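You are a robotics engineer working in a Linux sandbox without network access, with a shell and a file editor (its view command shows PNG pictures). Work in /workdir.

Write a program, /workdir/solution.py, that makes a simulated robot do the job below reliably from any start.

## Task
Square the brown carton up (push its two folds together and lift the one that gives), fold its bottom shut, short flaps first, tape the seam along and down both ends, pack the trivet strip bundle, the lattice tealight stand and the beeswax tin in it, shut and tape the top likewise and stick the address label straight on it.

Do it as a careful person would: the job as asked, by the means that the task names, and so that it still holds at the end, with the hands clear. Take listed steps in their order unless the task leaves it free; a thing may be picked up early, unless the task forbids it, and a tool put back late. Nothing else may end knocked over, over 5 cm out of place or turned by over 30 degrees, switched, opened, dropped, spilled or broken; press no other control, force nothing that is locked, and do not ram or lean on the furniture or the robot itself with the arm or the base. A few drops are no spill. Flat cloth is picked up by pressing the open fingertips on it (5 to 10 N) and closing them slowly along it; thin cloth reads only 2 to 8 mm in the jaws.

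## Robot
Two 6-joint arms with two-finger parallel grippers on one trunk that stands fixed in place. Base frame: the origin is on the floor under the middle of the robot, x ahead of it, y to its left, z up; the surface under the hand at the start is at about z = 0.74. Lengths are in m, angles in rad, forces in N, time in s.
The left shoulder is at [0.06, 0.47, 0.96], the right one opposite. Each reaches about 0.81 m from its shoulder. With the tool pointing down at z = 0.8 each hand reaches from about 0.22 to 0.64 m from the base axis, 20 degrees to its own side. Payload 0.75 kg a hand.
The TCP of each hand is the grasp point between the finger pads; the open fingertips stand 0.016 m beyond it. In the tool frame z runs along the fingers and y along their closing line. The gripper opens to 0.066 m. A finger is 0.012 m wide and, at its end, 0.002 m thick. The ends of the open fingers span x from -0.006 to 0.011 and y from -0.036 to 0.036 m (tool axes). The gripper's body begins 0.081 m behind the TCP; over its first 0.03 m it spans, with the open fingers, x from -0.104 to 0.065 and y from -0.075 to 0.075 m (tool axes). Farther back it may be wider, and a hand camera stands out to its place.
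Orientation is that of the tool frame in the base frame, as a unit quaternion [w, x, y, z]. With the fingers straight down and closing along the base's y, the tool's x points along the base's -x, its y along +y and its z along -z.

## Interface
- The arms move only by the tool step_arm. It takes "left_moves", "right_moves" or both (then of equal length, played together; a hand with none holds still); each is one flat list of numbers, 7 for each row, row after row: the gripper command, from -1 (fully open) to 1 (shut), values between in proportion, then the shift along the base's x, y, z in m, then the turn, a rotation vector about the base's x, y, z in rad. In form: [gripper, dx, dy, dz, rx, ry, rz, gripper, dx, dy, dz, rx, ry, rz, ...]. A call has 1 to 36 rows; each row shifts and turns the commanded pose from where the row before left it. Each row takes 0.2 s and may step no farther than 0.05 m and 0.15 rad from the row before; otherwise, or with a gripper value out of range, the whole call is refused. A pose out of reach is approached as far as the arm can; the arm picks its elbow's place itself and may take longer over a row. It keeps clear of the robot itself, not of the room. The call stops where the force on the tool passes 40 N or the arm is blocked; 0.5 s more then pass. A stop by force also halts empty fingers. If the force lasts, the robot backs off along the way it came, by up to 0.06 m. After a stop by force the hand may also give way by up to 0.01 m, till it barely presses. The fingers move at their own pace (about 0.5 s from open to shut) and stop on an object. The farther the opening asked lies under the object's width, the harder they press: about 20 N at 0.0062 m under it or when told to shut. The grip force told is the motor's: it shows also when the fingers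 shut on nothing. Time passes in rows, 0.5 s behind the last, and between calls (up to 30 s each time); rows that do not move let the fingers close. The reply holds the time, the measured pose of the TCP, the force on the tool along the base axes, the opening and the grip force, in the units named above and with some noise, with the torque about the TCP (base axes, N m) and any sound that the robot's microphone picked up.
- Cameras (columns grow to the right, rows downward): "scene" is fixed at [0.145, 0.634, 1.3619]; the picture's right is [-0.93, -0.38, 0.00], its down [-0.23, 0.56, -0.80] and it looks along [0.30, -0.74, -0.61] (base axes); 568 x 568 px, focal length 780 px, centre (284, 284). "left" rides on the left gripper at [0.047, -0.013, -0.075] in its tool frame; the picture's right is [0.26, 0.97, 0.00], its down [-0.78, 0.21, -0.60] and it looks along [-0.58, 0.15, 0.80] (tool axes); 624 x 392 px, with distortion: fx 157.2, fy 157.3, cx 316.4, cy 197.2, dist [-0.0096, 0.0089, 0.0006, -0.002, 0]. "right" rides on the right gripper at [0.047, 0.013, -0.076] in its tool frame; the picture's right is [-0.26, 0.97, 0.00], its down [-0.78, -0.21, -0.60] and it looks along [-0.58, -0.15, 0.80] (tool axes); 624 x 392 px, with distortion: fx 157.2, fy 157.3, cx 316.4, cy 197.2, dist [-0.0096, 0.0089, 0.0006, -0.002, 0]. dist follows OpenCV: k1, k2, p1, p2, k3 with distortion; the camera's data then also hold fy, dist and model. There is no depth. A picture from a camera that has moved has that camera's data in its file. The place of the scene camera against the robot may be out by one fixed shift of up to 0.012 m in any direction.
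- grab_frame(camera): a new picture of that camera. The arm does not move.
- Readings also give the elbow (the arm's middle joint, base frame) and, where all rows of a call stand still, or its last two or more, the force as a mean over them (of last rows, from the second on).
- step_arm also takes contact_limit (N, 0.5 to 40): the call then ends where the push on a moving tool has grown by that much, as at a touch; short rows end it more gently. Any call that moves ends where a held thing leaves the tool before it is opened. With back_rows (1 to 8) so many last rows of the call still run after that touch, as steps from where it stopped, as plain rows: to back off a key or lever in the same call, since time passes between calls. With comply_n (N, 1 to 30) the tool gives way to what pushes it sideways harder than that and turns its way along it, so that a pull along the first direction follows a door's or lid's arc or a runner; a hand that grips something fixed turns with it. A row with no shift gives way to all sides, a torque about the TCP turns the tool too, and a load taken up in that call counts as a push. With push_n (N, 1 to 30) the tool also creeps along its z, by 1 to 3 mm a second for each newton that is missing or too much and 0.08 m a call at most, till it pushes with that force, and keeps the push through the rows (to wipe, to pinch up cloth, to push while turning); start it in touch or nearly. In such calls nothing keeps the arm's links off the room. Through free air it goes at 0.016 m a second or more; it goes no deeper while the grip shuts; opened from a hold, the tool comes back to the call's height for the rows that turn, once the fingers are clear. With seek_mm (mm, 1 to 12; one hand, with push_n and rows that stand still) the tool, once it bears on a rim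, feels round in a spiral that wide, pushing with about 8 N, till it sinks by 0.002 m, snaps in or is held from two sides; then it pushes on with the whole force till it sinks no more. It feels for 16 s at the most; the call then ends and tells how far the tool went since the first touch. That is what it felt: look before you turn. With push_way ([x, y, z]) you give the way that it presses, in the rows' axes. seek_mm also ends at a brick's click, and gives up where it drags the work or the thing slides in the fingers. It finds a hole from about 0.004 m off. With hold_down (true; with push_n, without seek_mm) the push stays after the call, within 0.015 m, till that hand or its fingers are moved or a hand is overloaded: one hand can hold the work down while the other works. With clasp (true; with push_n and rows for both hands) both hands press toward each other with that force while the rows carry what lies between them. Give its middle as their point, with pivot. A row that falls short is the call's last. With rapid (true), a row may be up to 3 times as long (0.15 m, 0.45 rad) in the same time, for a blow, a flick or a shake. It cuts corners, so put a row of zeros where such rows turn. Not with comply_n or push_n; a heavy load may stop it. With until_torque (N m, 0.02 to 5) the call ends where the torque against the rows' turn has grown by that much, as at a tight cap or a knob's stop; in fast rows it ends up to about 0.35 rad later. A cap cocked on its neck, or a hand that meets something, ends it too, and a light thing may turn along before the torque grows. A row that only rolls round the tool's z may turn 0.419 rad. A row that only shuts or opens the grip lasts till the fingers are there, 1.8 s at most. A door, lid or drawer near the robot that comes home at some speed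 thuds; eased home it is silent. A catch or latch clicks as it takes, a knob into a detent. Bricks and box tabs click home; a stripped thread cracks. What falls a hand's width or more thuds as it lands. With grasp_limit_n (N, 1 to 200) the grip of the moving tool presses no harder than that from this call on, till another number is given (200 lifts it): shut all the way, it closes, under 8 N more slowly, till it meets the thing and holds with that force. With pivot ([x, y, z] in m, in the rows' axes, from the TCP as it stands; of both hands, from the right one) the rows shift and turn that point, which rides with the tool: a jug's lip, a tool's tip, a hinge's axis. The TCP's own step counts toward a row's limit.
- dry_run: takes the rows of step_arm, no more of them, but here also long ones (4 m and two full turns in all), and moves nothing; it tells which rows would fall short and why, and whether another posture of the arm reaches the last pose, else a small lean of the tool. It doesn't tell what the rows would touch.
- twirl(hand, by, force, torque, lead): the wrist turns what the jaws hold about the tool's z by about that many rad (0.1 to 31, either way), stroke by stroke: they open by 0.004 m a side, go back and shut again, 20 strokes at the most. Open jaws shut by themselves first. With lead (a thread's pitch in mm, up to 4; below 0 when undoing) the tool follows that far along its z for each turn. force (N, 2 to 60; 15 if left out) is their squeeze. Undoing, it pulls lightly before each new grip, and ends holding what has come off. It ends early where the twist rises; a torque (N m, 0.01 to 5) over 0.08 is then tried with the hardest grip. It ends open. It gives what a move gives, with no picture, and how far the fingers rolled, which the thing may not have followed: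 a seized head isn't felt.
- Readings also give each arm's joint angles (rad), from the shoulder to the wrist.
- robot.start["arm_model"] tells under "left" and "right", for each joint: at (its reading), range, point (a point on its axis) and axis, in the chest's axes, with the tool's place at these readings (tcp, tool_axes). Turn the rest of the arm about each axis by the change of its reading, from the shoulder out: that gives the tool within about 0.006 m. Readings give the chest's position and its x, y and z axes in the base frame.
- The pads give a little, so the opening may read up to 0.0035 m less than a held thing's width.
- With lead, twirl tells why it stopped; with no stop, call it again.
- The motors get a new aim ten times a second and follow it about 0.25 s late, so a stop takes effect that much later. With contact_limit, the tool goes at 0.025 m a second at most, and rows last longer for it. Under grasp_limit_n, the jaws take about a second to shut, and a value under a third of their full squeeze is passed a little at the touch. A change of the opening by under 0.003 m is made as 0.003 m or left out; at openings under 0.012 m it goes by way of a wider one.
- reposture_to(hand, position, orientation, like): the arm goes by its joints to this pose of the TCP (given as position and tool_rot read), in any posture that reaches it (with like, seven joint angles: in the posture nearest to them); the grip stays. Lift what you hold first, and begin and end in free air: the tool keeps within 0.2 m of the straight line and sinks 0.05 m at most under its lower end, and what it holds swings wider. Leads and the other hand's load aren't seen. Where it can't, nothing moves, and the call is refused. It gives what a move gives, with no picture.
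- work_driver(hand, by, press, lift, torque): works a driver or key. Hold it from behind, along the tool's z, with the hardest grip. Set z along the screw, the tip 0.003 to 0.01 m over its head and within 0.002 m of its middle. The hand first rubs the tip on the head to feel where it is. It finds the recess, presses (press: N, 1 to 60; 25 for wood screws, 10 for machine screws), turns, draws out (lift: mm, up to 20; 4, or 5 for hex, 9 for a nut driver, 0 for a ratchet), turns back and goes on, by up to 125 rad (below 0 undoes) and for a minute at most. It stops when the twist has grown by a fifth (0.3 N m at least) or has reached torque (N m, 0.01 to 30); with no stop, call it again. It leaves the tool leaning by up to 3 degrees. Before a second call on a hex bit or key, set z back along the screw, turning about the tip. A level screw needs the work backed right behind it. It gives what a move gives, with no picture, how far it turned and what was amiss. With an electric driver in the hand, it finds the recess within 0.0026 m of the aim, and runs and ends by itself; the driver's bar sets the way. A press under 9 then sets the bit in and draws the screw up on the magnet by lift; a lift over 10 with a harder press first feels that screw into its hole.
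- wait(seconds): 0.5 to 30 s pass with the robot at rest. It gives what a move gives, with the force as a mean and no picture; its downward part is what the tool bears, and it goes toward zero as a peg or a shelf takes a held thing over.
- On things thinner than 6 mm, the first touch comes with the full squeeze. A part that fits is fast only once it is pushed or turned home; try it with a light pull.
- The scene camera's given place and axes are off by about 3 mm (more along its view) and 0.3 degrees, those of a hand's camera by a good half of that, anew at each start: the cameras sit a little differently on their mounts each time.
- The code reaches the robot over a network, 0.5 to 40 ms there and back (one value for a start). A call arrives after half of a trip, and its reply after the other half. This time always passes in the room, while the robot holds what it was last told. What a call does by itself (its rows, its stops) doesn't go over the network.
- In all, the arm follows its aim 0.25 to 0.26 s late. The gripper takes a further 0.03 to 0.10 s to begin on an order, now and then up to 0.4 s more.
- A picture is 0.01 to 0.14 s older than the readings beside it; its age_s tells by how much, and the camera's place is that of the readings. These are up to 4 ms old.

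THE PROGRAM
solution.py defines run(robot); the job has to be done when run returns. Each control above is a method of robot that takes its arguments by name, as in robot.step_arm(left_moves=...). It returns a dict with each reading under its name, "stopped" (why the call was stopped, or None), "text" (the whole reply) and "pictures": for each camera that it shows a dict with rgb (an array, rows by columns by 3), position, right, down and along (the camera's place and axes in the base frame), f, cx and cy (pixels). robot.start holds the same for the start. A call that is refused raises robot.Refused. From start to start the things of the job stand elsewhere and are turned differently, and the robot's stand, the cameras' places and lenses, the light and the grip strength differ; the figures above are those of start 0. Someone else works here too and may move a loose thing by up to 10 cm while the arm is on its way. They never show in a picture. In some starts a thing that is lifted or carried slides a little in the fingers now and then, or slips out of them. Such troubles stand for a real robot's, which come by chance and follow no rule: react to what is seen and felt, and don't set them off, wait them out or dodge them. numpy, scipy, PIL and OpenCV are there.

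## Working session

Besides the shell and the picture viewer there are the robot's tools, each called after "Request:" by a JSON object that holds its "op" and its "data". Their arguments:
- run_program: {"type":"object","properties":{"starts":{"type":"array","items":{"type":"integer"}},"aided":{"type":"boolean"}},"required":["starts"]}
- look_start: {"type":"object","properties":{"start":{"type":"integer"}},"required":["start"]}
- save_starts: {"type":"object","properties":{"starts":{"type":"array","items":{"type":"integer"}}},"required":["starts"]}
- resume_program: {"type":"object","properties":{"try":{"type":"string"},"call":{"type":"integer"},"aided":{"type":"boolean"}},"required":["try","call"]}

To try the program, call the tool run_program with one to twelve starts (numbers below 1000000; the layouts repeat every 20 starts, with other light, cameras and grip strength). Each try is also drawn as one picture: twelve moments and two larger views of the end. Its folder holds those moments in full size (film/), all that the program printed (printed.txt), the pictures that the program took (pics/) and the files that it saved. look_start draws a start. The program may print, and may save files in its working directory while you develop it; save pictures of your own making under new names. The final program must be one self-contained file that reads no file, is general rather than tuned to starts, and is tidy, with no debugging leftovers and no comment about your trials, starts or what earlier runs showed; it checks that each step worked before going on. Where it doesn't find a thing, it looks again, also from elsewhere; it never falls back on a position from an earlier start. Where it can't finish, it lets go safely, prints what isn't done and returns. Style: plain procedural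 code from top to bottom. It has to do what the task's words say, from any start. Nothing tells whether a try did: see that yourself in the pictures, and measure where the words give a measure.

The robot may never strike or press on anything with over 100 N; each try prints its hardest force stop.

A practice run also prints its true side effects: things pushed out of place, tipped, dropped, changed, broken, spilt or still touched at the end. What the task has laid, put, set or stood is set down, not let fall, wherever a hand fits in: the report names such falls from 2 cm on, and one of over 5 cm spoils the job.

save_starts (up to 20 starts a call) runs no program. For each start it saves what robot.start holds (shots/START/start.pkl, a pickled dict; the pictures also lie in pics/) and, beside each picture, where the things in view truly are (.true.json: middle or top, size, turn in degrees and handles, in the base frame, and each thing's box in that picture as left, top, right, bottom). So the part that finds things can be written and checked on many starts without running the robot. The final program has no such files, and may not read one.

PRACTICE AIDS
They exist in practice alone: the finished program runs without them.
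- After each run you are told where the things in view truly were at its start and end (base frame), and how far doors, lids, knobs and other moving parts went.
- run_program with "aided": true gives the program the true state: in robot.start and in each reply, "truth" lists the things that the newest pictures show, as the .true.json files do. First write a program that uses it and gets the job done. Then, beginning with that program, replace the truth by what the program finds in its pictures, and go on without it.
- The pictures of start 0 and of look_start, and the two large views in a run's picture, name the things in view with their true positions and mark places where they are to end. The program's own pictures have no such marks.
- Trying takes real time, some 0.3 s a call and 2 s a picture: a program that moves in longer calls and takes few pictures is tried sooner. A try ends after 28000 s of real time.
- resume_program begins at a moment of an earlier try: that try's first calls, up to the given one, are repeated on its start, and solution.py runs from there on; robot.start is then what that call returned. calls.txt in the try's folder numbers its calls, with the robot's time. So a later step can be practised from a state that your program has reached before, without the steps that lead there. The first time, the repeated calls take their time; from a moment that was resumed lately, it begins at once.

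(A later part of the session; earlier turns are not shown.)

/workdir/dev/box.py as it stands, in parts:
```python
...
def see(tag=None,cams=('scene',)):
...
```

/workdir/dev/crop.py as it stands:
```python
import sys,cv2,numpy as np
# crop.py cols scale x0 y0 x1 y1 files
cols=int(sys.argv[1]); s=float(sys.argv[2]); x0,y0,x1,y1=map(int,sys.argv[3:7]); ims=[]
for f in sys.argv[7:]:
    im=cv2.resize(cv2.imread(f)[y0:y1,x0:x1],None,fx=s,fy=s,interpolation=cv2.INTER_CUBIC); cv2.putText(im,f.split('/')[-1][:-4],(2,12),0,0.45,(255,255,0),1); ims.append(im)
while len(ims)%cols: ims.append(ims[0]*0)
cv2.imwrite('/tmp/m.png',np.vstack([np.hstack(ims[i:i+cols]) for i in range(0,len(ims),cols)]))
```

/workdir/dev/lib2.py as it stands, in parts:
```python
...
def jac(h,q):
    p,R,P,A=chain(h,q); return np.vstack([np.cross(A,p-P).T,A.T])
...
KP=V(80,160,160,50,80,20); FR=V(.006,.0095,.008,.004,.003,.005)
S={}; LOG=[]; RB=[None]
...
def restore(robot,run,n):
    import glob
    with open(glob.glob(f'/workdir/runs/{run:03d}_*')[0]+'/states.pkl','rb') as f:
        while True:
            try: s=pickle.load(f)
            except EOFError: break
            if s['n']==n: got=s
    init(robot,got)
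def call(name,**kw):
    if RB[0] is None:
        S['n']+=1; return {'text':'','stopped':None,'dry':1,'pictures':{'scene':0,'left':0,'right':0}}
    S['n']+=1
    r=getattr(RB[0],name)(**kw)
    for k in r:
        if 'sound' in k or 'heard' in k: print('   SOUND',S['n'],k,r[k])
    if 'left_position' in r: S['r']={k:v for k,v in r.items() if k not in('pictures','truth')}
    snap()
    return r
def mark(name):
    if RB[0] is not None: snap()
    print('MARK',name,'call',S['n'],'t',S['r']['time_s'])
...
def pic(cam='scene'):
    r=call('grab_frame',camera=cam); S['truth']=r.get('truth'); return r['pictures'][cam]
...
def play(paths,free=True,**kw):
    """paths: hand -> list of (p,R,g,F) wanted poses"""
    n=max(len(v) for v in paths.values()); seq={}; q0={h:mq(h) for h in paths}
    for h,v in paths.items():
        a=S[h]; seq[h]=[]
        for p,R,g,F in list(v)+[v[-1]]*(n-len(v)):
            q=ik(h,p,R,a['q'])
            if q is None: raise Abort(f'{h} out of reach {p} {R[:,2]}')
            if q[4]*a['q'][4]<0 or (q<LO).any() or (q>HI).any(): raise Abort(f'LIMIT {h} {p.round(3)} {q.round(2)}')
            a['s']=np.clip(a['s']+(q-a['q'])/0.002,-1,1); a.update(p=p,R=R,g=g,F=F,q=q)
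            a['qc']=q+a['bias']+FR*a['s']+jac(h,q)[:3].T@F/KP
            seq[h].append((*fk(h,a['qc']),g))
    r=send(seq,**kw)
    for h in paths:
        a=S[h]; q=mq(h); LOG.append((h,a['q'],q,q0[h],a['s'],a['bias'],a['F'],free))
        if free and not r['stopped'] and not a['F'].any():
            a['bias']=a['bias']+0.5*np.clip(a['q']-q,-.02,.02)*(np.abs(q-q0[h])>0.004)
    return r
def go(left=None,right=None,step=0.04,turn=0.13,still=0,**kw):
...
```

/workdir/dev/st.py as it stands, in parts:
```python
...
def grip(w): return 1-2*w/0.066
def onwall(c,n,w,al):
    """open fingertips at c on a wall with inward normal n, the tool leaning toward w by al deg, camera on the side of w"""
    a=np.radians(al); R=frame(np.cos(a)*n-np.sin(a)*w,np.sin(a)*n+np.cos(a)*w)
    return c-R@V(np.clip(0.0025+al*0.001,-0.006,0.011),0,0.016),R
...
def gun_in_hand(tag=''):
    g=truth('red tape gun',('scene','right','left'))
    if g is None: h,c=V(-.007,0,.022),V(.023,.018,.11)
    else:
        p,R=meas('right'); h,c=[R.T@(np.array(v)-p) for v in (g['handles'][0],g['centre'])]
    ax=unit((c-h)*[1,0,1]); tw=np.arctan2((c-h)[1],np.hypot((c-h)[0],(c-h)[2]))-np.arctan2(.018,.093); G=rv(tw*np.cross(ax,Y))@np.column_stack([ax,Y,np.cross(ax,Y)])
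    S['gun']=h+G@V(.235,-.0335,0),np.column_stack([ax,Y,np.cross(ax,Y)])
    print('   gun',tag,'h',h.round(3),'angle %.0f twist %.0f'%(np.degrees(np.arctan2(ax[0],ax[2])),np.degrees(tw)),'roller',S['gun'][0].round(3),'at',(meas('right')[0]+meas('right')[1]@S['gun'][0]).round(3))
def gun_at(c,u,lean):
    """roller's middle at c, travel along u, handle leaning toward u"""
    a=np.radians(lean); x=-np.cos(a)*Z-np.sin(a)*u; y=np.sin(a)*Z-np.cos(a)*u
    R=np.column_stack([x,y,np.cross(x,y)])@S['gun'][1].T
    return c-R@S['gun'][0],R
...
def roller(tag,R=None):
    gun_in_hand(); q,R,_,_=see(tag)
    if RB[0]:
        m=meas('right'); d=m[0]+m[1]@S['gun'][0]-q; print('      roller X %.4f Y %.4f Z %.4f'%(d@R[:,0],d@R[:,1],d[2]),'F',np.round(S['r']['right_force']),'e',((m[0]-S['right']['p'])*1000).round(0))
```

View /tmp/b.png

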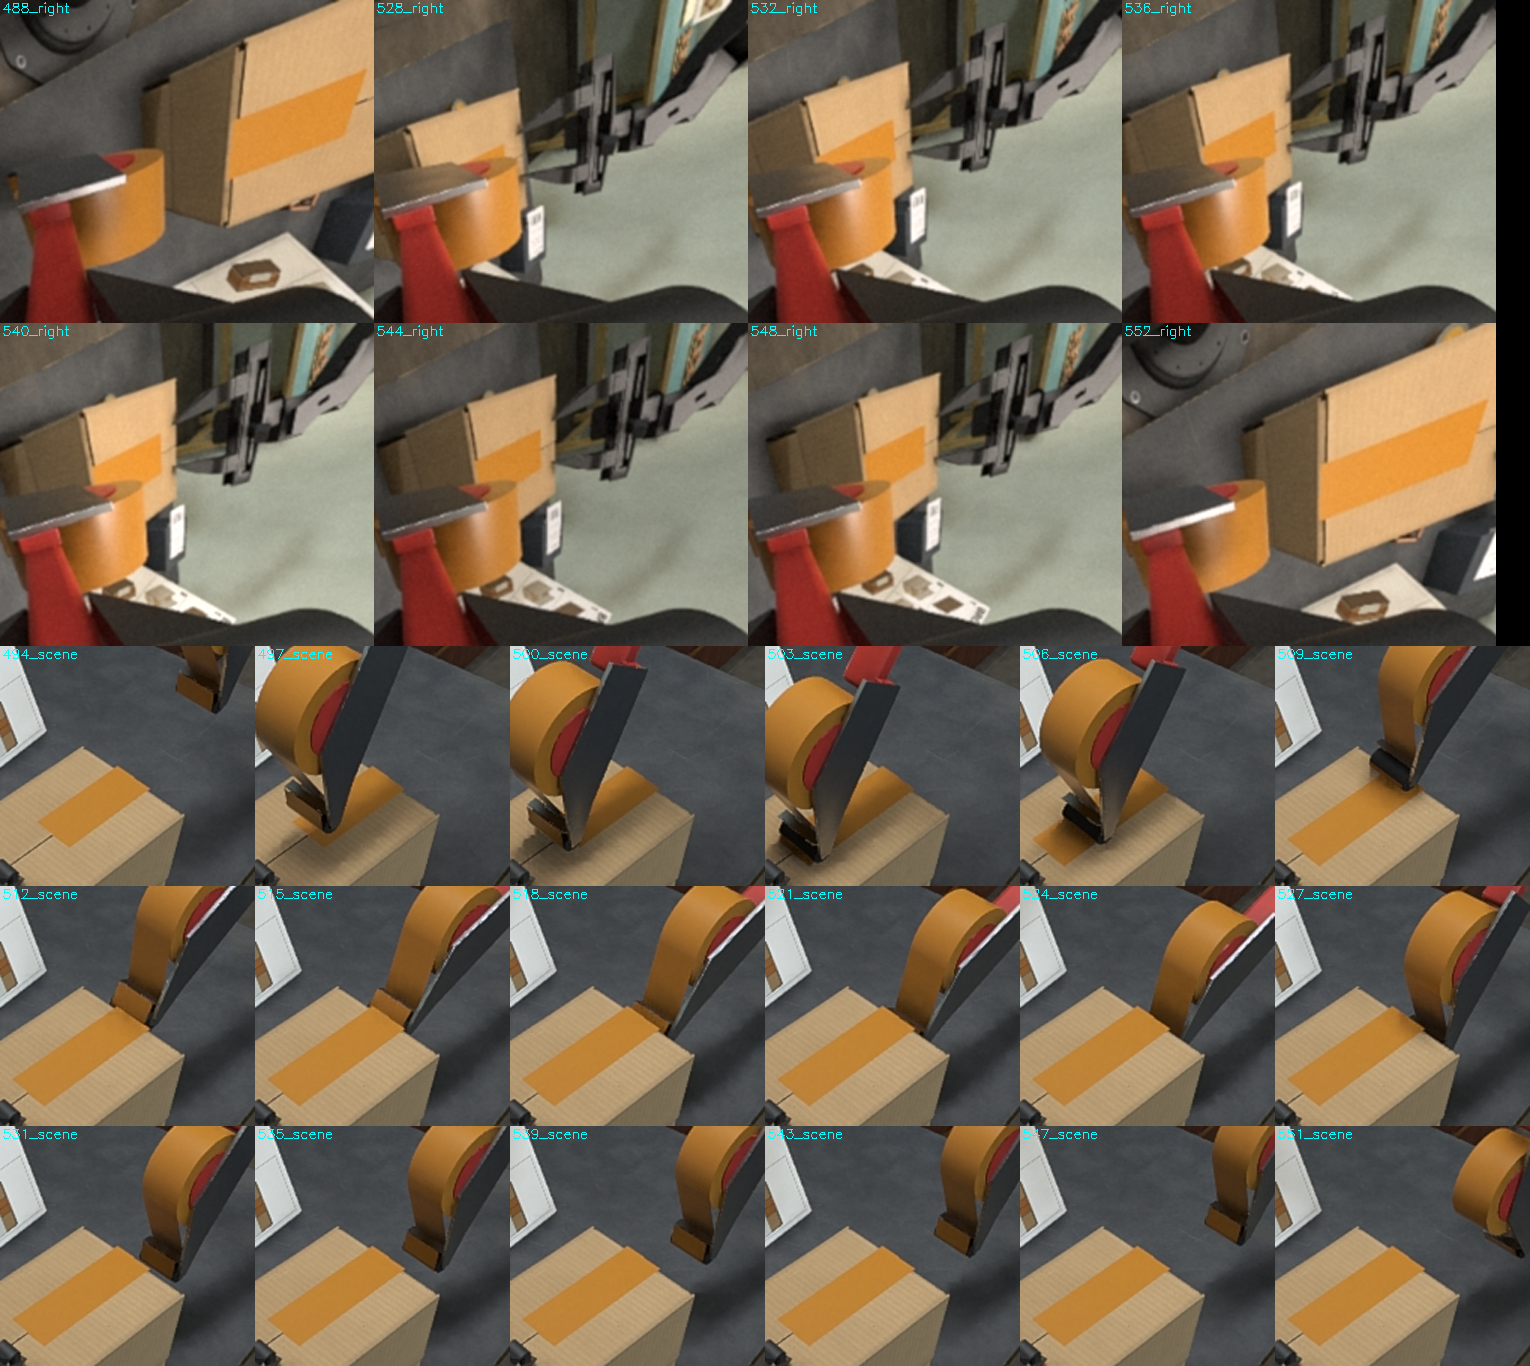

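```bash
cd /workdir
cat > solution.py <<'E'
import sys; sys.path.insert(0,'/workdir/dev')
from st import *
@guard
def run(robot):
    restore(robot,51,499); st=see('start'); p,R,th,_=st; u=R[:,0]; v=R[:,1]; top=p+0.0523*Z
    def at(x,z,lean,F,y=0,step=0.008):
        r=go(right=gun_at(top+x*u+y*v+(z+0.011)*Z,u,lean)+(1,-F*Z),step=step,free=False)
        print('x %.3f y %.3f z %.3f lean %d F %.1f'%(x,y,z,lean,F),r.get('heard'))
        return r.get('heard') or ''
    def where():
        g=S['gun']; roller('w'); S['gun']=g
    def begin(x=0,Fs=(5,)):
        at(x,0.03,30,0,step=0.03); gun_in_hand(); at(x,0.01,30,0)
        for F in Fs: 
            if 'rip' in at(x,0,30,F): break
        where()
    def lift():
        for z in (0.01,0.02,0.04,0.06,0.08,0.1,0.12,0.15):
            if 'snap' in at(0.03,z,30,0): break
        where()
    at(0.2,0.05,30,0,step=0.03)
    print('force, lift'); begin(0,(0,1,2,3,4,5,7)); at(0.03,0,30,5); lift()
    print('lean'); begin(); at(0.03,0,30,5)
    for a in range(35,80,5):
        if 'snap' in at(0.03,0,a,4): where(); break
    else: lift()
    print('unlean'); begin(); at(0.03,0,30,5)
    for a in range(20,-25,-10):
        if 'snap' in at(0.03,0,a,4): where(); break
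    else: lift()
    print('sideways'); begin(); at(0.03,0,30,5)
    for i in range(1,7):
        if 'snap' in at(0.03+i*0.008,0,30,5,y=-0.006*i): where(); break
    else: lift()
    at(0.2,0.05,30,0,step=0.03); pic('right')
E
dev/dry | grep -v gun | grep -c . ; dev/dry | tail -2; sed -i "s/        if 'sound' in k or 'heard' in k: print/        if k=='heard' and r[k] and S.get('loud'): print/" dev/lib2.py
```

```text
56
x 0.030 y 0.000 z 0.000 lean 10 F 4.0 None
ABORT right out of reach [ 0.3593 -0.0948  1.1781] [ 0.3202 -0.0402 -0.9465] [169, 29, 7, 137, 118]
```

```bash
cd /workdir; python3 - <<'E'
s=open('solution.py').read()
a=s.index("    print('unlean')"); b=s.index("    print('sideways')")
s=s[:a]+"""    print('unlean'); begin(0.05); at(0.09,0,30,5)
    for a in (20,10):
        if 'snap' in at(0.09,0,a,4): where(); break
    else: at(0.09,0,30,4); at(0.09,0.15,30,0)
"""+s[b:]
open('solution.py','w').write(s)
E
dev/dry | tail -2
```

```text
w n=565 t=440 [ 0.372 -0.1    0.861] yaw -97 Z [-0.  0. -1.] th 89 bb=90 fb=90 lb=90 rb=90 
x 0.200 y 0.000 z 0.050 lean 30 F 0.0 None
```

Request:
{"op": "resume_program", "data": {"try": "051_start2", "call": 499, "aided": true}}

```text
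start 2: the program ran to its end; ended at 517 s after 79 calls; force stops 0; side effects: order carton back bottom is still touched; order carton front bottom is still touched; order gun is still touched; picture: runs/052_start2/film.png
truly, at the start (base frame, m): brown carton middle [0.371, -0.112, 0.742], turned -94.0 degrees; trivet strip bundle middle [0.488, 0.189, 0.749], turned 120.0 degrees; brown carton inside top [0.326, -0.11, 0.813], turned -94.0 degrees; lattice tealight stand middle [0.52, 0.034, 0.76], turned -112.0 degrees; beeswax tin middle [0.327, 0.083, 0.75], turned 36.0 degrees; address label middle [0.62, 0.187, 0.815], turned -103.0 degrees; brown carton left bottom flap middle [0.291, -0.072, 0.748], turned to 0.0 degrees (shut 90.0, open 0.0); brown carton front bottom flap middle [0.285, -0.107, 0.742], turned to 0.0 degrees (shut 90.0, open 0.0); brown carton left wall middle [0.373, -0.077, 0.748], turned to 2.0 degrees (shut 90.0, open 0.0); brown carton back bottom flap middle [0.276, -0.247, 0.751], turned to 0.0 degrees (shut 90.0, open 0.0); brown carton back wall middle [0.362, -0.252, 0.751], turned to 178.0 degrees (shut 90.0, open 0.0); brown carton left top flap middle [0.455, -0.082, 0.748], turned to 0.0 degrees (shut 90.0, open 0.0); brown carton front top flap middle [0.457, -0.118, 0.742], turned to 0.0 degrees (shut 90.0, open 0.0); label feeder middle [0.645, 0.181, 0.777], turned -103.0 degrees; brown carton back top flap middle [0.448, -0.257, 0.751], turned to 0.0 degrees (shut 90.0, open 0.0); leaflet middle [0.694, -0.167, 0.873], turned -91.0 degrees
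truly, at the end (base frame, m): brown carton middle [0.3, -0.09, 0.861], turned -97.0 degrees; trivet strip bundle middle [0.488, 0.189, 0.749], turned 120.0 degrees; brown carton inside top [0.372, -0.099, 0.906], turned -97.0 degrees; lattice tealight stand middle [0.522, 0.038, 0.76], turned -114.0 degrees; beeswax tin middle [0.327, 0.083, 0.75], turned 36.0 degrees; address label middle [0.62, 0.187, 0.815], turned -103.0 degrees; brown carton left bottom flap middle [0.38, -0.029, 0.908], turned to 90.1 degrees (shut 90.0, open 0.0); brown carton left wall middle [0.385, 0.006, 0.861], turned to 89.4 degrees (shut 90.0, open 0.0); brown carton front bottom flap middle [0.336, -0.095, 0.912], turned to 90.3 degrees (shut 90.0, open 0.0); brown carton back bottom flap middle [0.407, -0.105, 0.912], turned to 90.3 degrees (shut 90.0, open 0.0); brown carton back wall middle [0.443, -0.11, 0.861], turned to 90.6 degrees (shut 90.0, open 0.0); red tape gun middle [0.35, -0.325, 1.126], turned 78.0 degrees; brown carton left top flap middle [0.385, 0.005, 0.779], turned to 1.2 degrees (shut 90.0, open 0.0); brown carton right bottom flap middle [0.363, -0.171, 0.908], turned to 90.0 degrees (shut 90.0, open 0.0); brown carton front top flap middle [0.3, -0.09, 0.775], turned to 0.2 degrees (shut 90.0, open 0.0); brown carton right wall middle [0.358, -0.206, 0.861], turned to 89.4 degrees (shut 90.0, open 0.0)
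truly, parts that move: brown carton left bottom flap turns from 90 (shut) to 0 (open) degrees: 0 at the start, 0 to 90.1 on the way, 90.1 at the end; brown carton front bottom flap turns from 90 (shut) to 0 (open) degrees: 0 at the start, 0 to 90.3 on the way, 90.3 at the end; brown carton left wall turns from 90 (shut) to 0 (open) degrees: 2 at the start, 2 to 89.4 on the way, 89.4 at the end; brown carton back bottom flap turns from 90 (shut) to 0 (open) degrees: 0 at the start, 0 to 90.3 on the way, 90.3 at the end; brown carton back wall turns from 90 (shut) to 0 (open) degrees: 178 at the start, 90.6 to 178 on the way, 90.6 at the end; brown carton left top flap turns from 90 (shut) to 0 (open) degrees: 0 at the start, 0 to 1.2 on the way, 1.2 at the end; brown carton front top flap turns from 90 (shut) to 0 (open) degrees: 0 at the start, -0.6 to 0.2 on the way, 0.2 at the end; brown carton back top flap turns from 90 (shut) to 0 (open) degrees: 0 at the start, 0 to 0 on the way, 0 at the end
```

```bash
cd /workdir; dev/p 120 | grep -v '^w n' | sed 's/ roller \[.*//'
```

```text
/workdir/runs/052_start2
start n=500 t=440 [ 0.372 -0.1    0.861] yaw -97 Z [-0.  0. -1.] th 89 bb=90 fb=90 lb=90 rb=90 
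x 0.200 y 0.000 z 0.050 lean 30 F 0.0 None
force, lift
x 0.000 y 0.000 z 0.030 lean 30 F 0.0 None
   gun  h [-0.005  0.     0.02 ] angle 4 twist -5
x 0.000 y 0.000 z 0.010 lean 30 F 0.0 None
x 0.000 y 0.000 z 0.000 lean 30 F 0.0 None
x 0.000 y 0.000 z 0.000 lean 30 F 1.0 None
x 0.000 y 0.000 z 0.000 lean 30 F 2.0 None
x 0.000 y 0.000 z 0.000 lean 30 F 3.0 None
x 0.000 y 0.000 z 0.000 lean 30 F 4.0 rip
   gun  h [-0.005 -0.001  0.02 ] angle 3 twist -4
      roller X -0.0060 Y -0.0015 Z 0.0642 F [-2. -1.  0.] e [-3.  1. -0.]
x 0.030 y 0.000 z 0.000 lean 30 F 5.0 None
x 0.030 y 0.000 z 0.010 lean 30 F 0.0 None
x 0.030 y 0.000 z 0.020 lean 30 F 0.0 None
x 0.030 y 0.000 z 0.040 lean 30 F 0.0 None
x 0.030 y 0.000 z 0.060 lean 30 F 0.0 None
x 0.030 y 0.000 z 0.080 lean 30 F 0.0 None
x 0.030 y 0.000 z 0.100 lean 30 F 0.0 snap
   gun  h [-0.005 -0.     0.02 ] angle 3 twist -0
      roller X 0.0076 Y -0.0051 Z 0.1687 F [ -8.  -5. -15.] e [ 1.  1. -2.]
lean
x 0.000 y 0.000 z 0.030 lean 30 F 0.0 None
   gun  h [-0.005  0.     0.021] angle 3 twist -0
x 0.000 y 0.000 z 0.010 lean 30 F 0.0 None
x 0.000 y 0.000 z 0.000 lean 30 F 5.0 rip
   gun  h [-0.006  0.001  0.02 ] angle 3 twist 1
      roller X -0.0052 Y -0.0001 Z 0.0638 F [5. 4. 6.] e [-0.  0. -2.]
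x 0.030 y 0.000 z 0.000 lean 30 F 5.0 rip
x 0.030 y 0.000 z 0.000 lean 35 F 4.0 None
x 0.030 y 0.000 z 0.000 lean 40 F 4.0 None
x 0.030 y 0.000 z 0.000 lean 45 F 4.0 None
x 0.030 y 0.000 z 0.000 lean 50 F 4.0 None
x 0.030 y 0.000 z 0.000 lean 55 F 4.0 None
x 0.030 y 0.000 z 0.000 lean 60 F 4.0 None
x 0.030 y 0.000 z 0.000 lean 65 F 4.0 None
x 0.030 y 0.000 z 0.000 lean 70 F 4.0 None
x 0.030 y 0.000 z 0.000 lean 75 F 4.0 None
x 0.030 y 0.000 z 0.010 lean 30 F 0.0 None
x 0.030 y 0.000 z 0.020 lean 30 F 0.0 None
x 0.030 y 0.000 z 0.040 lean 30 F 0.0 None
x 0.030 y 0.000 z 0.060 lean 30 F 0.0 None
x 0.030 y 0.000 z 0.080 lean 30 F 0.0 None
x 0.030 y 0.000 z 0.100 lean 30 F 0.0 snap
   gun  h [-0.005  0.001  0.021] angle 2 twist 1
      roller X 0.0249 Y 0.0017 Z 0.1641 F [ -8.  -4. -15.] e [-1.  2. -0.]
unlean
x 0.050 y 0.000 z 0.030 lean 30 F 0.0 None
   gun  h [-0.005  0.002  0.021] angle 2 twist 1
x 0.050 y 0.000 z 0.010 lean 30 F 0.0 None
x 0.050 y 0.000 z 0.000 lean 30 F 5.0 rip
   gun  h [-0.006  0.003  0.021] angle 2 twist 1
      roller X 0.0498 Y -0.0012 Z 0.0631 F [6. 3. 5.] e [ 0.  0. -0.]
x 0.090 y 0.000 z 0.000 lean 30 F 5.0 None
x 0.090 y 0.000 z 0.000 lean 20 F 4.0 rip
x 0.090 y 0.000 z 0.000 lean 10 F 4.0 None
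x 0.090 y 0.000 z 0.000 lean 30 F 4.0 None
x 0.090 y 0.000 z 0.150 lean 30 F 0.0 snap
sideways
x 0.000 y 0.000 z 0.030 lean 30 F 0.0 None
   gun  h [-0.006  0.002  0.021] angle 2 twist 1
x 0.000 y 0.000 z 0.010 lean 30 F 0.0 None
x 0.000 y 0.000 z 0.000 lean 30 F 5.0 rip
   gun  h [-0.006  0.002  0.021] angle 1 twist 1
      roller X -0.0037 Y -0.0005 Z 0.0635 F [5. 4. 7.] e [ 0.  2. -0.]
x 0.030 y 0.000 z 0.000 lean 30 F 5.0 rip
x 0.038 y -0.006 z 0.000 lean 30 F 5.0 None
x 0.046 y -0.012 z 0.000 lean 30 F 5.0 rip
x 0.054 y -0.018 z 0.000 lean 30 F 5.0 None
x 0.062 y -0.024 z 0.000 lean 30 F 5.0 None
x 0.070 y -0.030 z 0.000 lean 30 F 5.0 None
x 0.078 y -0.036 z 0.000 lean 30 F 5.0 None
x 0.030 y 0.000 z 0.010 lean 30 F 0.0 None
x 0.030 y 0.000 z 0.020 lean 30 F 0.0 None
x 0.030 y 0.000 z 0.040 lean 30 F 0.0 None
x 0.030 y 0.000 z 0.060 lean 30 F 0.0 None
x 0.030 y 0.000 z 0.080 lean 30 F 0.0 None
x 0.030 y 0.000 z 0.100 lean 30 F 0.0 snap
   gun  h [-0.005  0.001  0.02 ] angle 1 twist 1
      roller X 0.0306 Y -0.0024 Z 0.1622 F [ -8.  -5. -14.] e [-0.  1. -0.]
x 0.200 y 0.000 z 0.050 lean 30 F 0.0 None
```

```bash
cd /workdir
cat > solution.py <<'E'
import sys; sys.path.insert(0,'/workdir/dev')
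from st import *
@guard
def run(robot):
    restore(robot,51,499); S['loud']=1; st=see('start'); p,R,th,_=st; u=R[:,0]; top=p+0.0523*Z
    e=top+0.1085*u
    def brace(b,F=0): return onwall(top-(0.1085+b)*u-0.03*Z,u,Z,25)+(grip(0.05),F*u)
    go(left=(S['left']['p']+0.02*Z,),free=False); go(left=(S['left']['p']-0.06*u,)); go(left=brace(0.03)); go(left=brace(0.0,1),step=0.008,free=False); see('braced')
    def at(c,lean,F,tag,step=0.008,FL=None):
        go(right=gun_at(c,u,lean)+(1,F),left=None if FL is None else brace(0,FL),step=step,free=False); roller(tag)
    at(e+0.1*u+0.06*Z,30,O,'over',0.03); at(e-0.05*u+0.06*Z,30,O,'over',0.03); at(e-0.05*u+0.03*Z,30,O,'above'); 
    at(e-0.05*u+0.011*Z,30,-7*Z,'on'); at(e-0.005*u+0.011*Z,40,-7*Z,'edge')
    for b,lean in ((30,50),(60,60),(90,70)):
        n=np.cos(np.radians(b))*Z+np.sin(np.radians(b))*u
        at(e+0.011*n,lean,-7*n,b,FL=7*n@u)
    for d in (0.015,0.03,0.045): r=at(e+0.011*u-d*Z,70,-8*u,d,FL=8)
    mark('wall')
    at(e+0.011*u-0.045*Z,70,O,'ease',FL=0)
    for d in (0.03,0.08,0.15): at(e+d*u-0.045*Z,45,O,d,0.02); pic('right')
    at(e+0.19*u-0.07*Z,10,O,'look',0.02); pic('right')
    mark('free')
E
dev/dry | grep -v gun | tail -4
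cat > dev/pp <<'E'
#!/bin/bash
/workdir/dev/p 130 | sed 's/Z \[.*th [0-9]*//; s/roller \[.*//' | paste -sd' ' | sed 's/   gun  h/\n/g; s/  */ /g' | cut -c1-220
E
chmod +x dev/pp
cat > dev/stack.py <<'E'
import sys
from PIL import Image
im=[Image.open(f) for f in sys.argv[1:]]; c=Image.new('RGB',(max(i.width for i in im),sum(i.height for i in im))); y=0
for i in im: c.paste(i,(0,y)); y+=i.height
c.save('/tmp/b.png')
E
```

```text
0.08 n=518 t=440 [ 0.372 -0.1    0.861] yaw -97 Z [-0.  0. -1.] th 89 bb=90 fb=90 lb=90 rb=90 
0.15 n=520 t=440 [ 0.372 -0.1    0.861] yaw -97 Z [-0.  0. -1.] th 89 bb=90 fb=90 lb=90 rb=90 
look n=522 t=440 [ 0.372 -0.1    0.861] yaw -97 Z [-0.  0. -1.] th 89 bb=90 fb=90 lb=90 rb=90 
MARK free call 523 t 439.5
```

Request:
{"op": "resume_program", "data": {"try": "051_start2", "call": 499, "aided": true}}

```text
start 2: the program ran to its end; ended at 472 s after 58 calls; force stops 0; side effects: order gun is still touched; picture: runs/053_start2/film.png
truly, at the start (base frame, m): brown carton middle [0.371, -0.112, 0.742], turned -94.0 degrees; trivet strip bundle middle [0.488, 0.189, 0.749], turned 120.0 degrees; brown carton inside top [0.326, -0.11, 0.813], turned -94.0 degrees; lattice tealight stand middle [0.52, 0.034, 0.76], turned -112.0 degrees; beeswax tin middle [0.327, 0.083, 0.75], turned 36.0 degrees; address label middle [0.62, 0.187, 0.815], turned -103.0 degrees; brown carton left bottom flap middle [0.291, -0.072, 0.748], turned to 0.0 degrees (shut 90.0, open 0.0); brown carton front bottom flap middle [0.285, -0.107, 0.742], turned to 0.0 degrees (shut 90.0, open 0.0); brown carton left wall middle [0.373, -0.077, 0.748], turned to 2.0 degrees (shut 90.0, open 0.0); brown carton back bottom flap middle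 [0.276, -0.247, 0.751], turned to 0.0 degrees (shut 90.0, open 0.0); brown carton back wall middle [0.362, -0.252, 0.751], turned to 178.0 degrees (shut 90.0, open 0.0); brown carton left top flap middle [0.455, -0.082, 0.748], turned to 0.0 degrees (shut 90.0, open 0.0); brown carton front top flap middle [0.457, -0.118, 0.742], turned to 0.0 degrees (shut 90.0, open 0.0); label feeder middle [0.645, 0.181, 0.777], turned -103.0 degrees; brown carton back top flap middle [0.448, -0.257, 0.751], turned to 0.0 degrees (shut 90.0, open 0.0); leaflet middle [0.694, -0.167, 0.873], turned -91.0 degrees
truly, at the end (base frame, m): brown carton middle [0.291, -0.092, 0.861], turned -98.0 degrees; trivet strip bundle middle [0.488, 0.189, 0.749], turned 120.0 degrees; brown carton inside top [0.362, -0.102, 0.906], turned -98.0 degrees; lattice tealight stand middle [0.522, 0.038, 0.76], turned -114.0 degrees; beeswax tin middle [0.327, 0.083, 0.75], turned 36.0 degrees; address label middle [0.62, 0.187, 0.815], turned -103.0 degrees; brown carton left wall middle [0.377, 0.004, 0.861], turned to 89.4 degrees (shut 90.0, open 0.0); brown carton left bottom flap middle [0.371, -0.032, 0.908], turned to 90.0 degrees (shut 90.0, open 0.0); brown carton left top flap middle [0.377, 0.003, 0.779], turned to 1.2 degrees (shut 90.0, open 0.0); brown carton back bottom flap middle [0.397, -0.108, 0.912], turned to 90.3 degrees (shut 90.0, open 0.0); brown carton front bottom flap middle [0.326, -0.097, 0.912], turned to 90.3 degrees (shut 90.0, open 0.0); brown carton back wall middle [0.433, -0.113, 0.861], turned to 90.6 degrees (shut 90.0, open 0.0); red tape gun middle [0.323, -0.444, 0.971], turned 83.0 degrees; brown carton back top flap middle [0.432, -0.113, 0.775], turned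 to 0.9 degrees (shut 90.0, open 0.0); brown carton front top flap middle [0.291, -0.092, 0.775], turned to 0.2 degrees (shut 90.0, open 0.0); brown carton right bottom flap middle [0.352, -0.173, 0.908], turned to 90.0 degrees (shut 90.0, open 0.0)
truly, parts that move: brown carton left bottom flap turns from 90 (shut) to 0 (open) degrees: 0 at the start, 0 to 90 on the way, 90 at the end; brown carton front bottom flap turns from 90 (shut) to 0 (open) degrees: 0 at the start, 0 to 90.3 on the way, 90.3 at the end; brown carton left wall turns from 90 (shut) to 0 (open) degrees: 2 at the start, 2 to 89.4 on the way, 89.4 at the end; brown carton back bottom flap turns from 90 (shut) to 0 (open) degrees: 0 at the start, 0 to 90.4 on the way, 90.3 at the end; brown carton back wall turns from 90 (shut) to 0 (open) degrees: 178 at the start, 90.6 to 178 on the way, 90.6 at the end; brown carton left top flap turns from 90 (shut) to 0 (open) degrees: 0 at the start, 0 to 1.2 on the way, 1.2 at the end; brown carton front top flap turns from 90 (shut) to 0 (open) degrees: 0 at the start, -0.5 to 0.2 on the way, 0.2 at the end; brown carton back top flap turns from 90 (shut) to 0 (open) degrees: 0 at the start, 0 to 0.9 on the way, 0.9 at the end
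```

```bash
cd /workdir; dev/pp; cd runs/053_start2/pics; python3 ../../../dev/crop.py 4 1.7 280 0 500 190 $(ls *right.png | tail -4); cp /tmp/m.png /tmp/a.png; python3 ../../../dev/crop.py 6 1.5 300 150 470 310 $(ls *scene.png | awk 'NR%2==1' | tail -12); python3 ../../../dev/stack.py /tmp/a.png /tmp/m.png
```

```text
/workdir/runs/053_start2 start n=500 t=440 [ 0.372 -0.1 0.861] yaw -97 bb=90 fb=90 lb=90 rb=90 braced n=505 t=444 [ 0.372 -0.1 0.861] yaw -97 bb=90 fb=90 lb=90 rb=90 
 [-0.006 0.002 0.02 ] angle 2 twist -4 over n=508 t=445 [ 0.372 -0.1 0.861] yaw -97 bb=90 fb=90 lb=90 rb=90 roller X 0.2101 Y -0.0054 Z 0.1126 F [ -6. 0. -11.] e [ 0. -0. -1.] 
 [-0.005 0. 0.02 ] angle 4 twist -5 over n=511 t=447 [ 0.372 -0.1 0.861] yaw -97 bb=90 fb=90 lb=90 rb=90 roller X 0.0624 Y 0.0069 Z 0.1099 F [ -6. -4. -12.] e [-1. 1. -0.] 
 [-0.006 0. 0.021] angle 4 twist -5 above n=514 t=448 [ 0.372 -0.1 0.861] yaw -97 bb=90 fb=90 lb=90 rb=90 roller X 0.0573 Y -0.0011 Z 0.0814 F [8. 4. 3.] e [1. 2. 1.] SOUND 515 heard rip 
 [-0.006 0.001 0.02 ] angle 3 twist -1 on n=517 t=450 [ 0.372 -0.1 0.861] yaw -97 bb=90 fb=90 lb=90 rb=90 roller X 0.0445 Y -0.0008 Z 0.0640 F [6. 3. 6.] e [ 0. 0. -5.] 
 [-0.008 0.005 0.019] angle 1 twist 1 edge n=520 t=453 [ 0.372 -0.101 0.861] yaw -97 bb=90 fb=90 lb=90 rb=90 roller X 0.0968 Y -0.0106 Z 0.0632 F [6. 2. 1.] e [-0. -2. -6.] SOUND 521 heard snap, rip 
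 [-0.012 0.007 0.019] angle 0 twist 2 30 n=523 t=455 [ 0.372 -0.104 0.864] yaw -97 bb=90 fb=90 lb=90 rb=90 roller X 0.1026 Y -0.0065 Z 0.0605 F [2. 2. 3.] e [-1. 3. -3.] 
 [-0.014 0.007 0.017] angle -1 twist 2 60 n=526 t=457 [ 0.371 -0.106 0.866] yaw -97 bb=90 fb=90 lb=90 rb=90 roller X 0.1026 Y -0.0066 Z 0.0572 F [ 1. -0. 4.] e [1. 6. 2.] 
 [-0.016 0.006 0.018] angle -1 twist 3 90 n=529 t=459 [ 0.371 -0.108 0.868] yaw -97 bb=90 fb=90 lb=90 rb=90 roller X 0.0980 Y -0.0081 Z 0.0547 F [ 1. -0. 4.] e [2. 6. 5.] 
 [-0.017 0.007 0.016] angle -2 twist 7 0.015 n=532 t=460 [ 0.371 -0.109 0.868] yaw -97 bb=90 fb=90 lb=90 rb=90 roller X 0.0924 Y -0.0064 Z 0.0544 F [ 2. -1. 5.] e [2. 7. 4.] 
 [-0.016 0.008 0.015] angle -3 twist 12 0.03 n=535 t=462 [ 0.371 -0.109 0.868] yaw -97 bb=90 fb=90 lb=90 rb=90 roller X 0.0903 Y -0.0099 Z 0.0546 F [ 0. -0. 10.] e [4. 8. 9.] 
 [-0.017 0.013 0.015] angle -4 twist 21 0.045 n=538 t=463 [ 0.371 -0.109 0.868] yaw -97 bb=90 fb=90 lb=90 rb=90 roller X 0.0893 Y -0.0104 Z 0.0545 F [0. 2. 7.] e [4. 6. 8.] MARK wall call 538 t 463.4 
 [-0.018 0.017 0.018] angle -3 twist 31 ease n=541 t=465 [ 0.37 -0.111 0.869] yaw -97 bb=90 fb=90 lb=90 rb=90 roller X 0.0975 Y -0.0078 Z 0.0543 F [-4. 4. 8.] e [5. 1. 6.] 
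 [-0.015 0.022 0.02 ] angle -2 twist 40 0.03 n=544 t=466 [ 0.37 -0.114 0.871] yaw -97 bb=90 fb=90 lb=90 rb=90 roller X 0.0965 Y -0.0095 Z 0.0522 F [-1. -1. 2.] e [7. 4. 9.] 
 [-0.015 0.025 0.024] angle -2 twist 44 0.08 n=548 t=468 [ 0.363 -0.15 0.899] yaw -94 bb=90 fb=90 lb=90 roller X 0.1156 Y -0.0107 Z -0.0124 F [-3. 2. 3.] e [ 6. -2. 5.] SOUND 550 heard snap, thud 
 [-0.017 0.016 0.046] angle -1 twist 17 0.15 n=552 t=469 [ 0.362 -0.102 0.861] yaw -98 bb=90 fb=90 lb=90 rb=90 roller X 0.2842 Y -0.0179 Z -0.1110 F [-3. 5. 3.] e [4. 2. 3.] 
 [-0.011 0.006 0.055] angle -0 twist 2 look n=556 t=472 [ 0.362 -0.102 0.861] yaw -98 bb=90 fb=90 lb=90 rb=90 roller X 0.3652 Y -0.0103 Z -0.0402 F [ 1. -0. -8.] e [-1. 0. 1.] MARK free call 557 t 472.3
```

View /tmp/b.png

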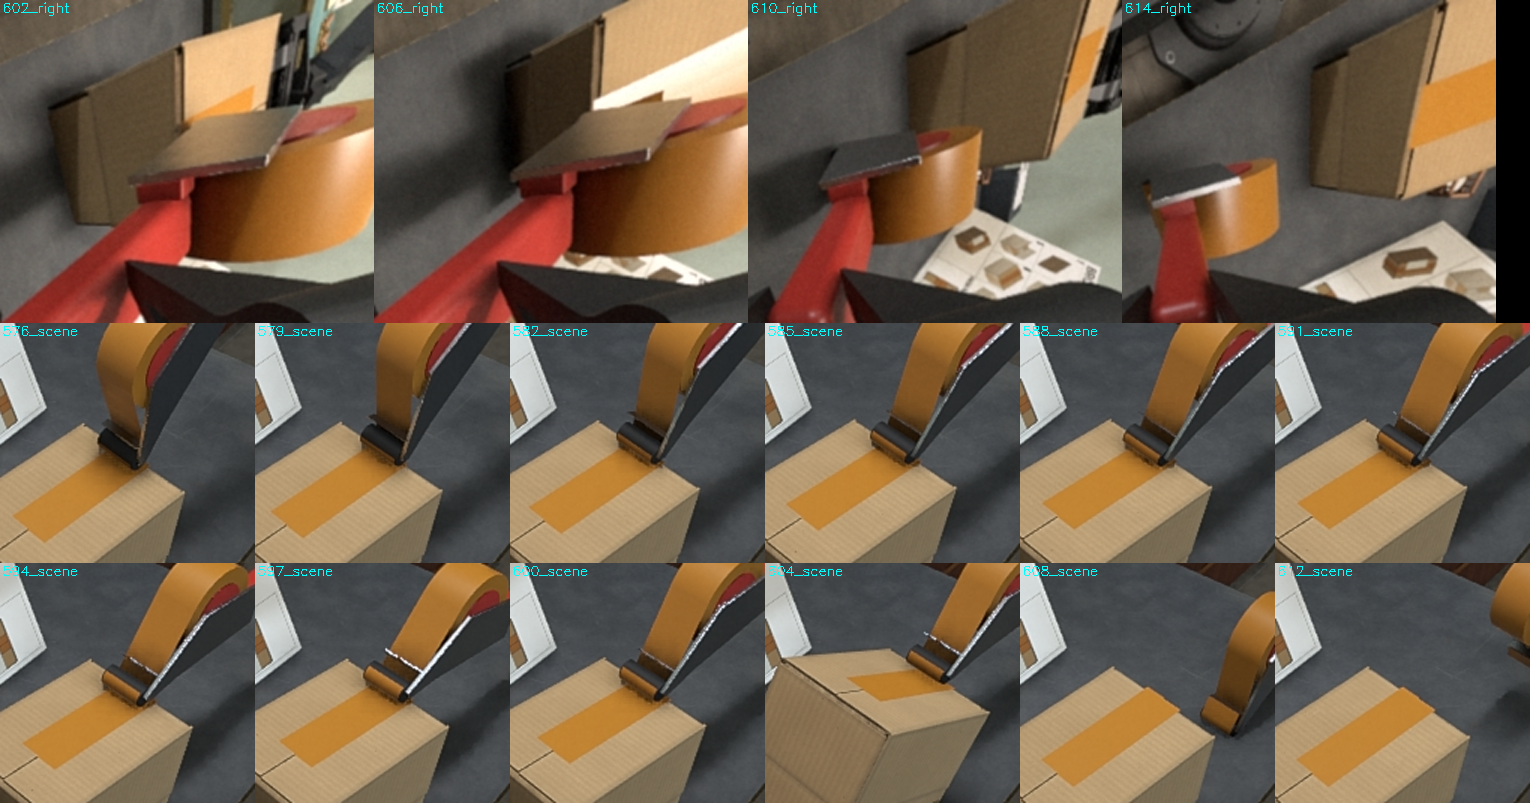

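```bash
cd /workdir
python3 - <<'E'
s=open('dev/lib2.py').read()
s=s.replace("jac(h,q)[:3].T@F/KP\n            seq","jac(h,q).T@np.r_[F,np.cross(R@a.get('at',O),F)]/KP\n            seq")
open('dev/lib2.py','w').write(s)
E
cat > solution.py <<'E'
import sys; sys.path.insert(0,'/workdir/dev')
from st import *
@guard
def run(robot):
    restore(robot,51,499); S['loud']=1; st=see('start'); p,R,th,_=st; u=R[:,0]; top=p+0.0523*Z
    e=top+0.1085*u
    def at(c,lean,F,tag,step=0.01,w=u):
        S['right']['at']=S['gun'][0]
        r=go(right=gun_at(c,w,lean)+(1,F),step=step,free=False); g=S['gun']; roller(tag)
        if F.any(): S['gun']=g
        if RB[0]: print('M',S['r']['right_moment'])
        return r.get('heard') or ''
    at(e+0.1*u+0.06*Z,20,O,'over',0.03); at(e-0.04*u+0.06*Z,20,O,'over',0.03); at(e-0.04*u+0.03*Z,20,O,'above')
    at(e-0.04*u+0.011*Z,20,-5*Z,'on'); at(e-0.008*u+0.011*Z,20,-5*Z,'edge')
    at(e+0.005*u+0.03*Z,30,O,'off'); at(e+0.035*u+0.01*Z,60,O,'round'); at(e+0.03*u-0.01*Z,92,O,'round'); at(e+0.025*u-0.015*Z,92,O,'round')
    for F in (2,4,6): at(e+0.011*u-0.015*Z,92,-F*u,F)
    at(e+0.011*u-0.045*Z,92,-6*u,'down')
    mark('wall')
    for lean in (80,70,60,50):
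        if 'snap' in at(e+0.011*u-0.045*Z,lean,-6*u,lean): break
    at(e+0.04*u-0.045*Z,60,O,'off',0.02); at(e+0.13*u-0.045*Z,45,O,'off',0.02)
    at(e+0.19*u-0.07*Z,10,O,'look',0.02); pic('right')
    mark('free')
E
dev/dry | grep -v gun | tail -4
```

```text
off n=517 t=440 [ 0.372 -0.1    0.861] yaw -97 Z [-0.  0. -1.] th 89 bb=90 fb=90 lb=90 rb=90 
off n=518 t=440 [ 0.372 -0.1    0.861] yaw -97 Z [-0.  0. -1.] th 89 bb=90 fb=90 lb=90 rb=90 
look n=519 t=440 [ 0.372 -0.1    0.861] yaw -97 Z [-0.  0. -1.] th 89 bb=90 fb=90 lb=90 rb=90 
MARK free call 520 t 439.5
```

Request:
{"op": "resume_program", "data": {"try": "051_start2", "call": 499, "aided": true}}

```text
start 2: the program ran to its end; ended at 472 s after 62 calls; force stops 0; side effects: order carton back bottom is still touched; order carton front bottom is still touched; order gun is still touched; picture: runs/054_start2/film.png
truly, at the start (base frame, m): brown carton middle [0.371, -0.112, 0.742], turned -94.0 degrees; trivet strip bundle middle [0.488, 0.189, 0.749], turned 120.0 degrees; brown carton inside top [0.326, -0.11, 0.813], turned -94.0 degrees; lattice tealight stand middle [0.52, 0.034, 0.76], turned -112.0 degrees; beeswax tin middle [0.327, 0.083, 0.75], turned 36.0 degrees; address label middle [0.62, 0.187, 0.815], turned -103.0 degrees; brown carton left bottom flap middle [0.291, -0.072, 0.748], turned to 0.0 degrees (shut 90.0, open 0.0); brown carton front bottom flap middle [0.285, -0.107, 0.742], turned to 0.0 degrees (shut 90.0, open 0.0); brown carton left wall middle [0.373, -0.077, 0.748], turned to 2.0 degrees (shut 90.0, open 0.0); brown carton back bottom flap middle [0.276, -0.247, 0.751], turned to 0.0 degrees (shut 90.0, open 0.0); brown carton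 back wall middle [0.362, -0.252, 0.751], turned to 178.0 degrees (shut 90.0, open 0.0); brown carton left top flap middle [0.455, -0.082, 0.748], turned to 0.0 degrees (shut 90.0, open 0.0); brown carton front top flap middle [0.457, -0.118, 0.742], turned to 0.0 degrees (shut 90.0, open 0.0); label feeder middle [0.645, 0.181, 0.777], turned -103.0 degrees; brown carton back top flap middle [0.448, -0.257, 0.751], turned to 0.0 degrees (shut 90.0, open 0.0); leaflet middle [0.694, -0.167, 0.873], turned -91.0 degrees
truly, at the end (base frame, m): brown carton middle [0.301, -0.09, 0.861], turned -97.0 degrees; trivet strip bundle middle [0.488, 0.189, 0.749], turned 120.0 degrees; brown carton inside top [0.372, -0.099, 0.906], turned -97.0 degrees; lattice tealight stand middle [0.522, 0.038, 0.76], turned -114.0 degrees; beeswax tin middle [0.327, 0.083, 0.75], turned 36.0 degrees; address label middle [0.62, 0.187, 0.815], turned -103.0 degrees; brown carton left bottom flap middle [0.381, -0.029, 0.908], turned to 90.1 degrees (shut 90.0, open 0.0); brown carton left wall middle [0.386, 0.006, 0.861], turned to 89.4 degrees (shut 90.0, open 0.0); brown carton front bottom flap middle [0.336, -0.095, 0.912], turned to 90.3 degrees (shut 90.0, open 0.0); brown carton back bottom flap middle [0.408, -0.105, 0.912], turned to 90.3 degrees (shut 90.0, open 0.0); brown carton back wall middle [0.443, -0.11, 0.861], turned to 90.6 degrees (shut 90.0, open 0.0); red tape gun middle [0.329, -0.354, 0.988], turned 103.0 degrees; brown carton left top flap middle [0.386, 0.005, 0.779], turned to 1.2 degrees (shut 90.0, open 0.0); brown carton right bottom flap middle [0.364, -0.171, 0.908], turned to 90.1 degrees (shut 90.0, open 0.0); brown carton front top flap middle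 [0.301, -0.09, 0.775], turned to -0.4 degrees (shut 90.0, open 0.0); brown carton right wall middle [0.359, -0.206, 0.861], turned to 89.4 degrees (shut 90.0, open 0.0)
truly, parts that move: brown carton left bottom flap turns from 90 (shut) to 0 (open) degrees: 0 at the start, 0 to 90.1 on the way, 90.1 at the end; brown carton front bottom flap turns from 90 (shut) to 0 (open) degrees: 0 at the start, 0 to 90.3 on the way, 90.3 at the end; brown carton left wall turns from 90 (shut) to 0 (open) degrees: 2 at the start, 2 to 89.4 on the way, 89.4 at the end; brown carton back bottom flap turns from 90 (shut) to 0 (open) degrees: 0 at the start, 0 to 90.4 on the way, 90.3 at the end; brown carton back wall turns from 90 (shut) to 0 (open) degrees: 178 at the start, 90.6 to 178 on the way, 90.6 at the end; brown carton left top flap turns from 90 (shut) to 0 (open) degrees: 0 at the start, 0 to 1.2 on the way, 1.2 at the end; brown carton front top flap turns from 90 (shut) to 0 (open) degrees: 0 at the start, -0.5 to 0 on the way, -0.4 at the end; brown carton back top flap turns from 90 (shut) to 0 (open) degrees: 0 at the start, 0 to 0 on the way, 0 at the end
```

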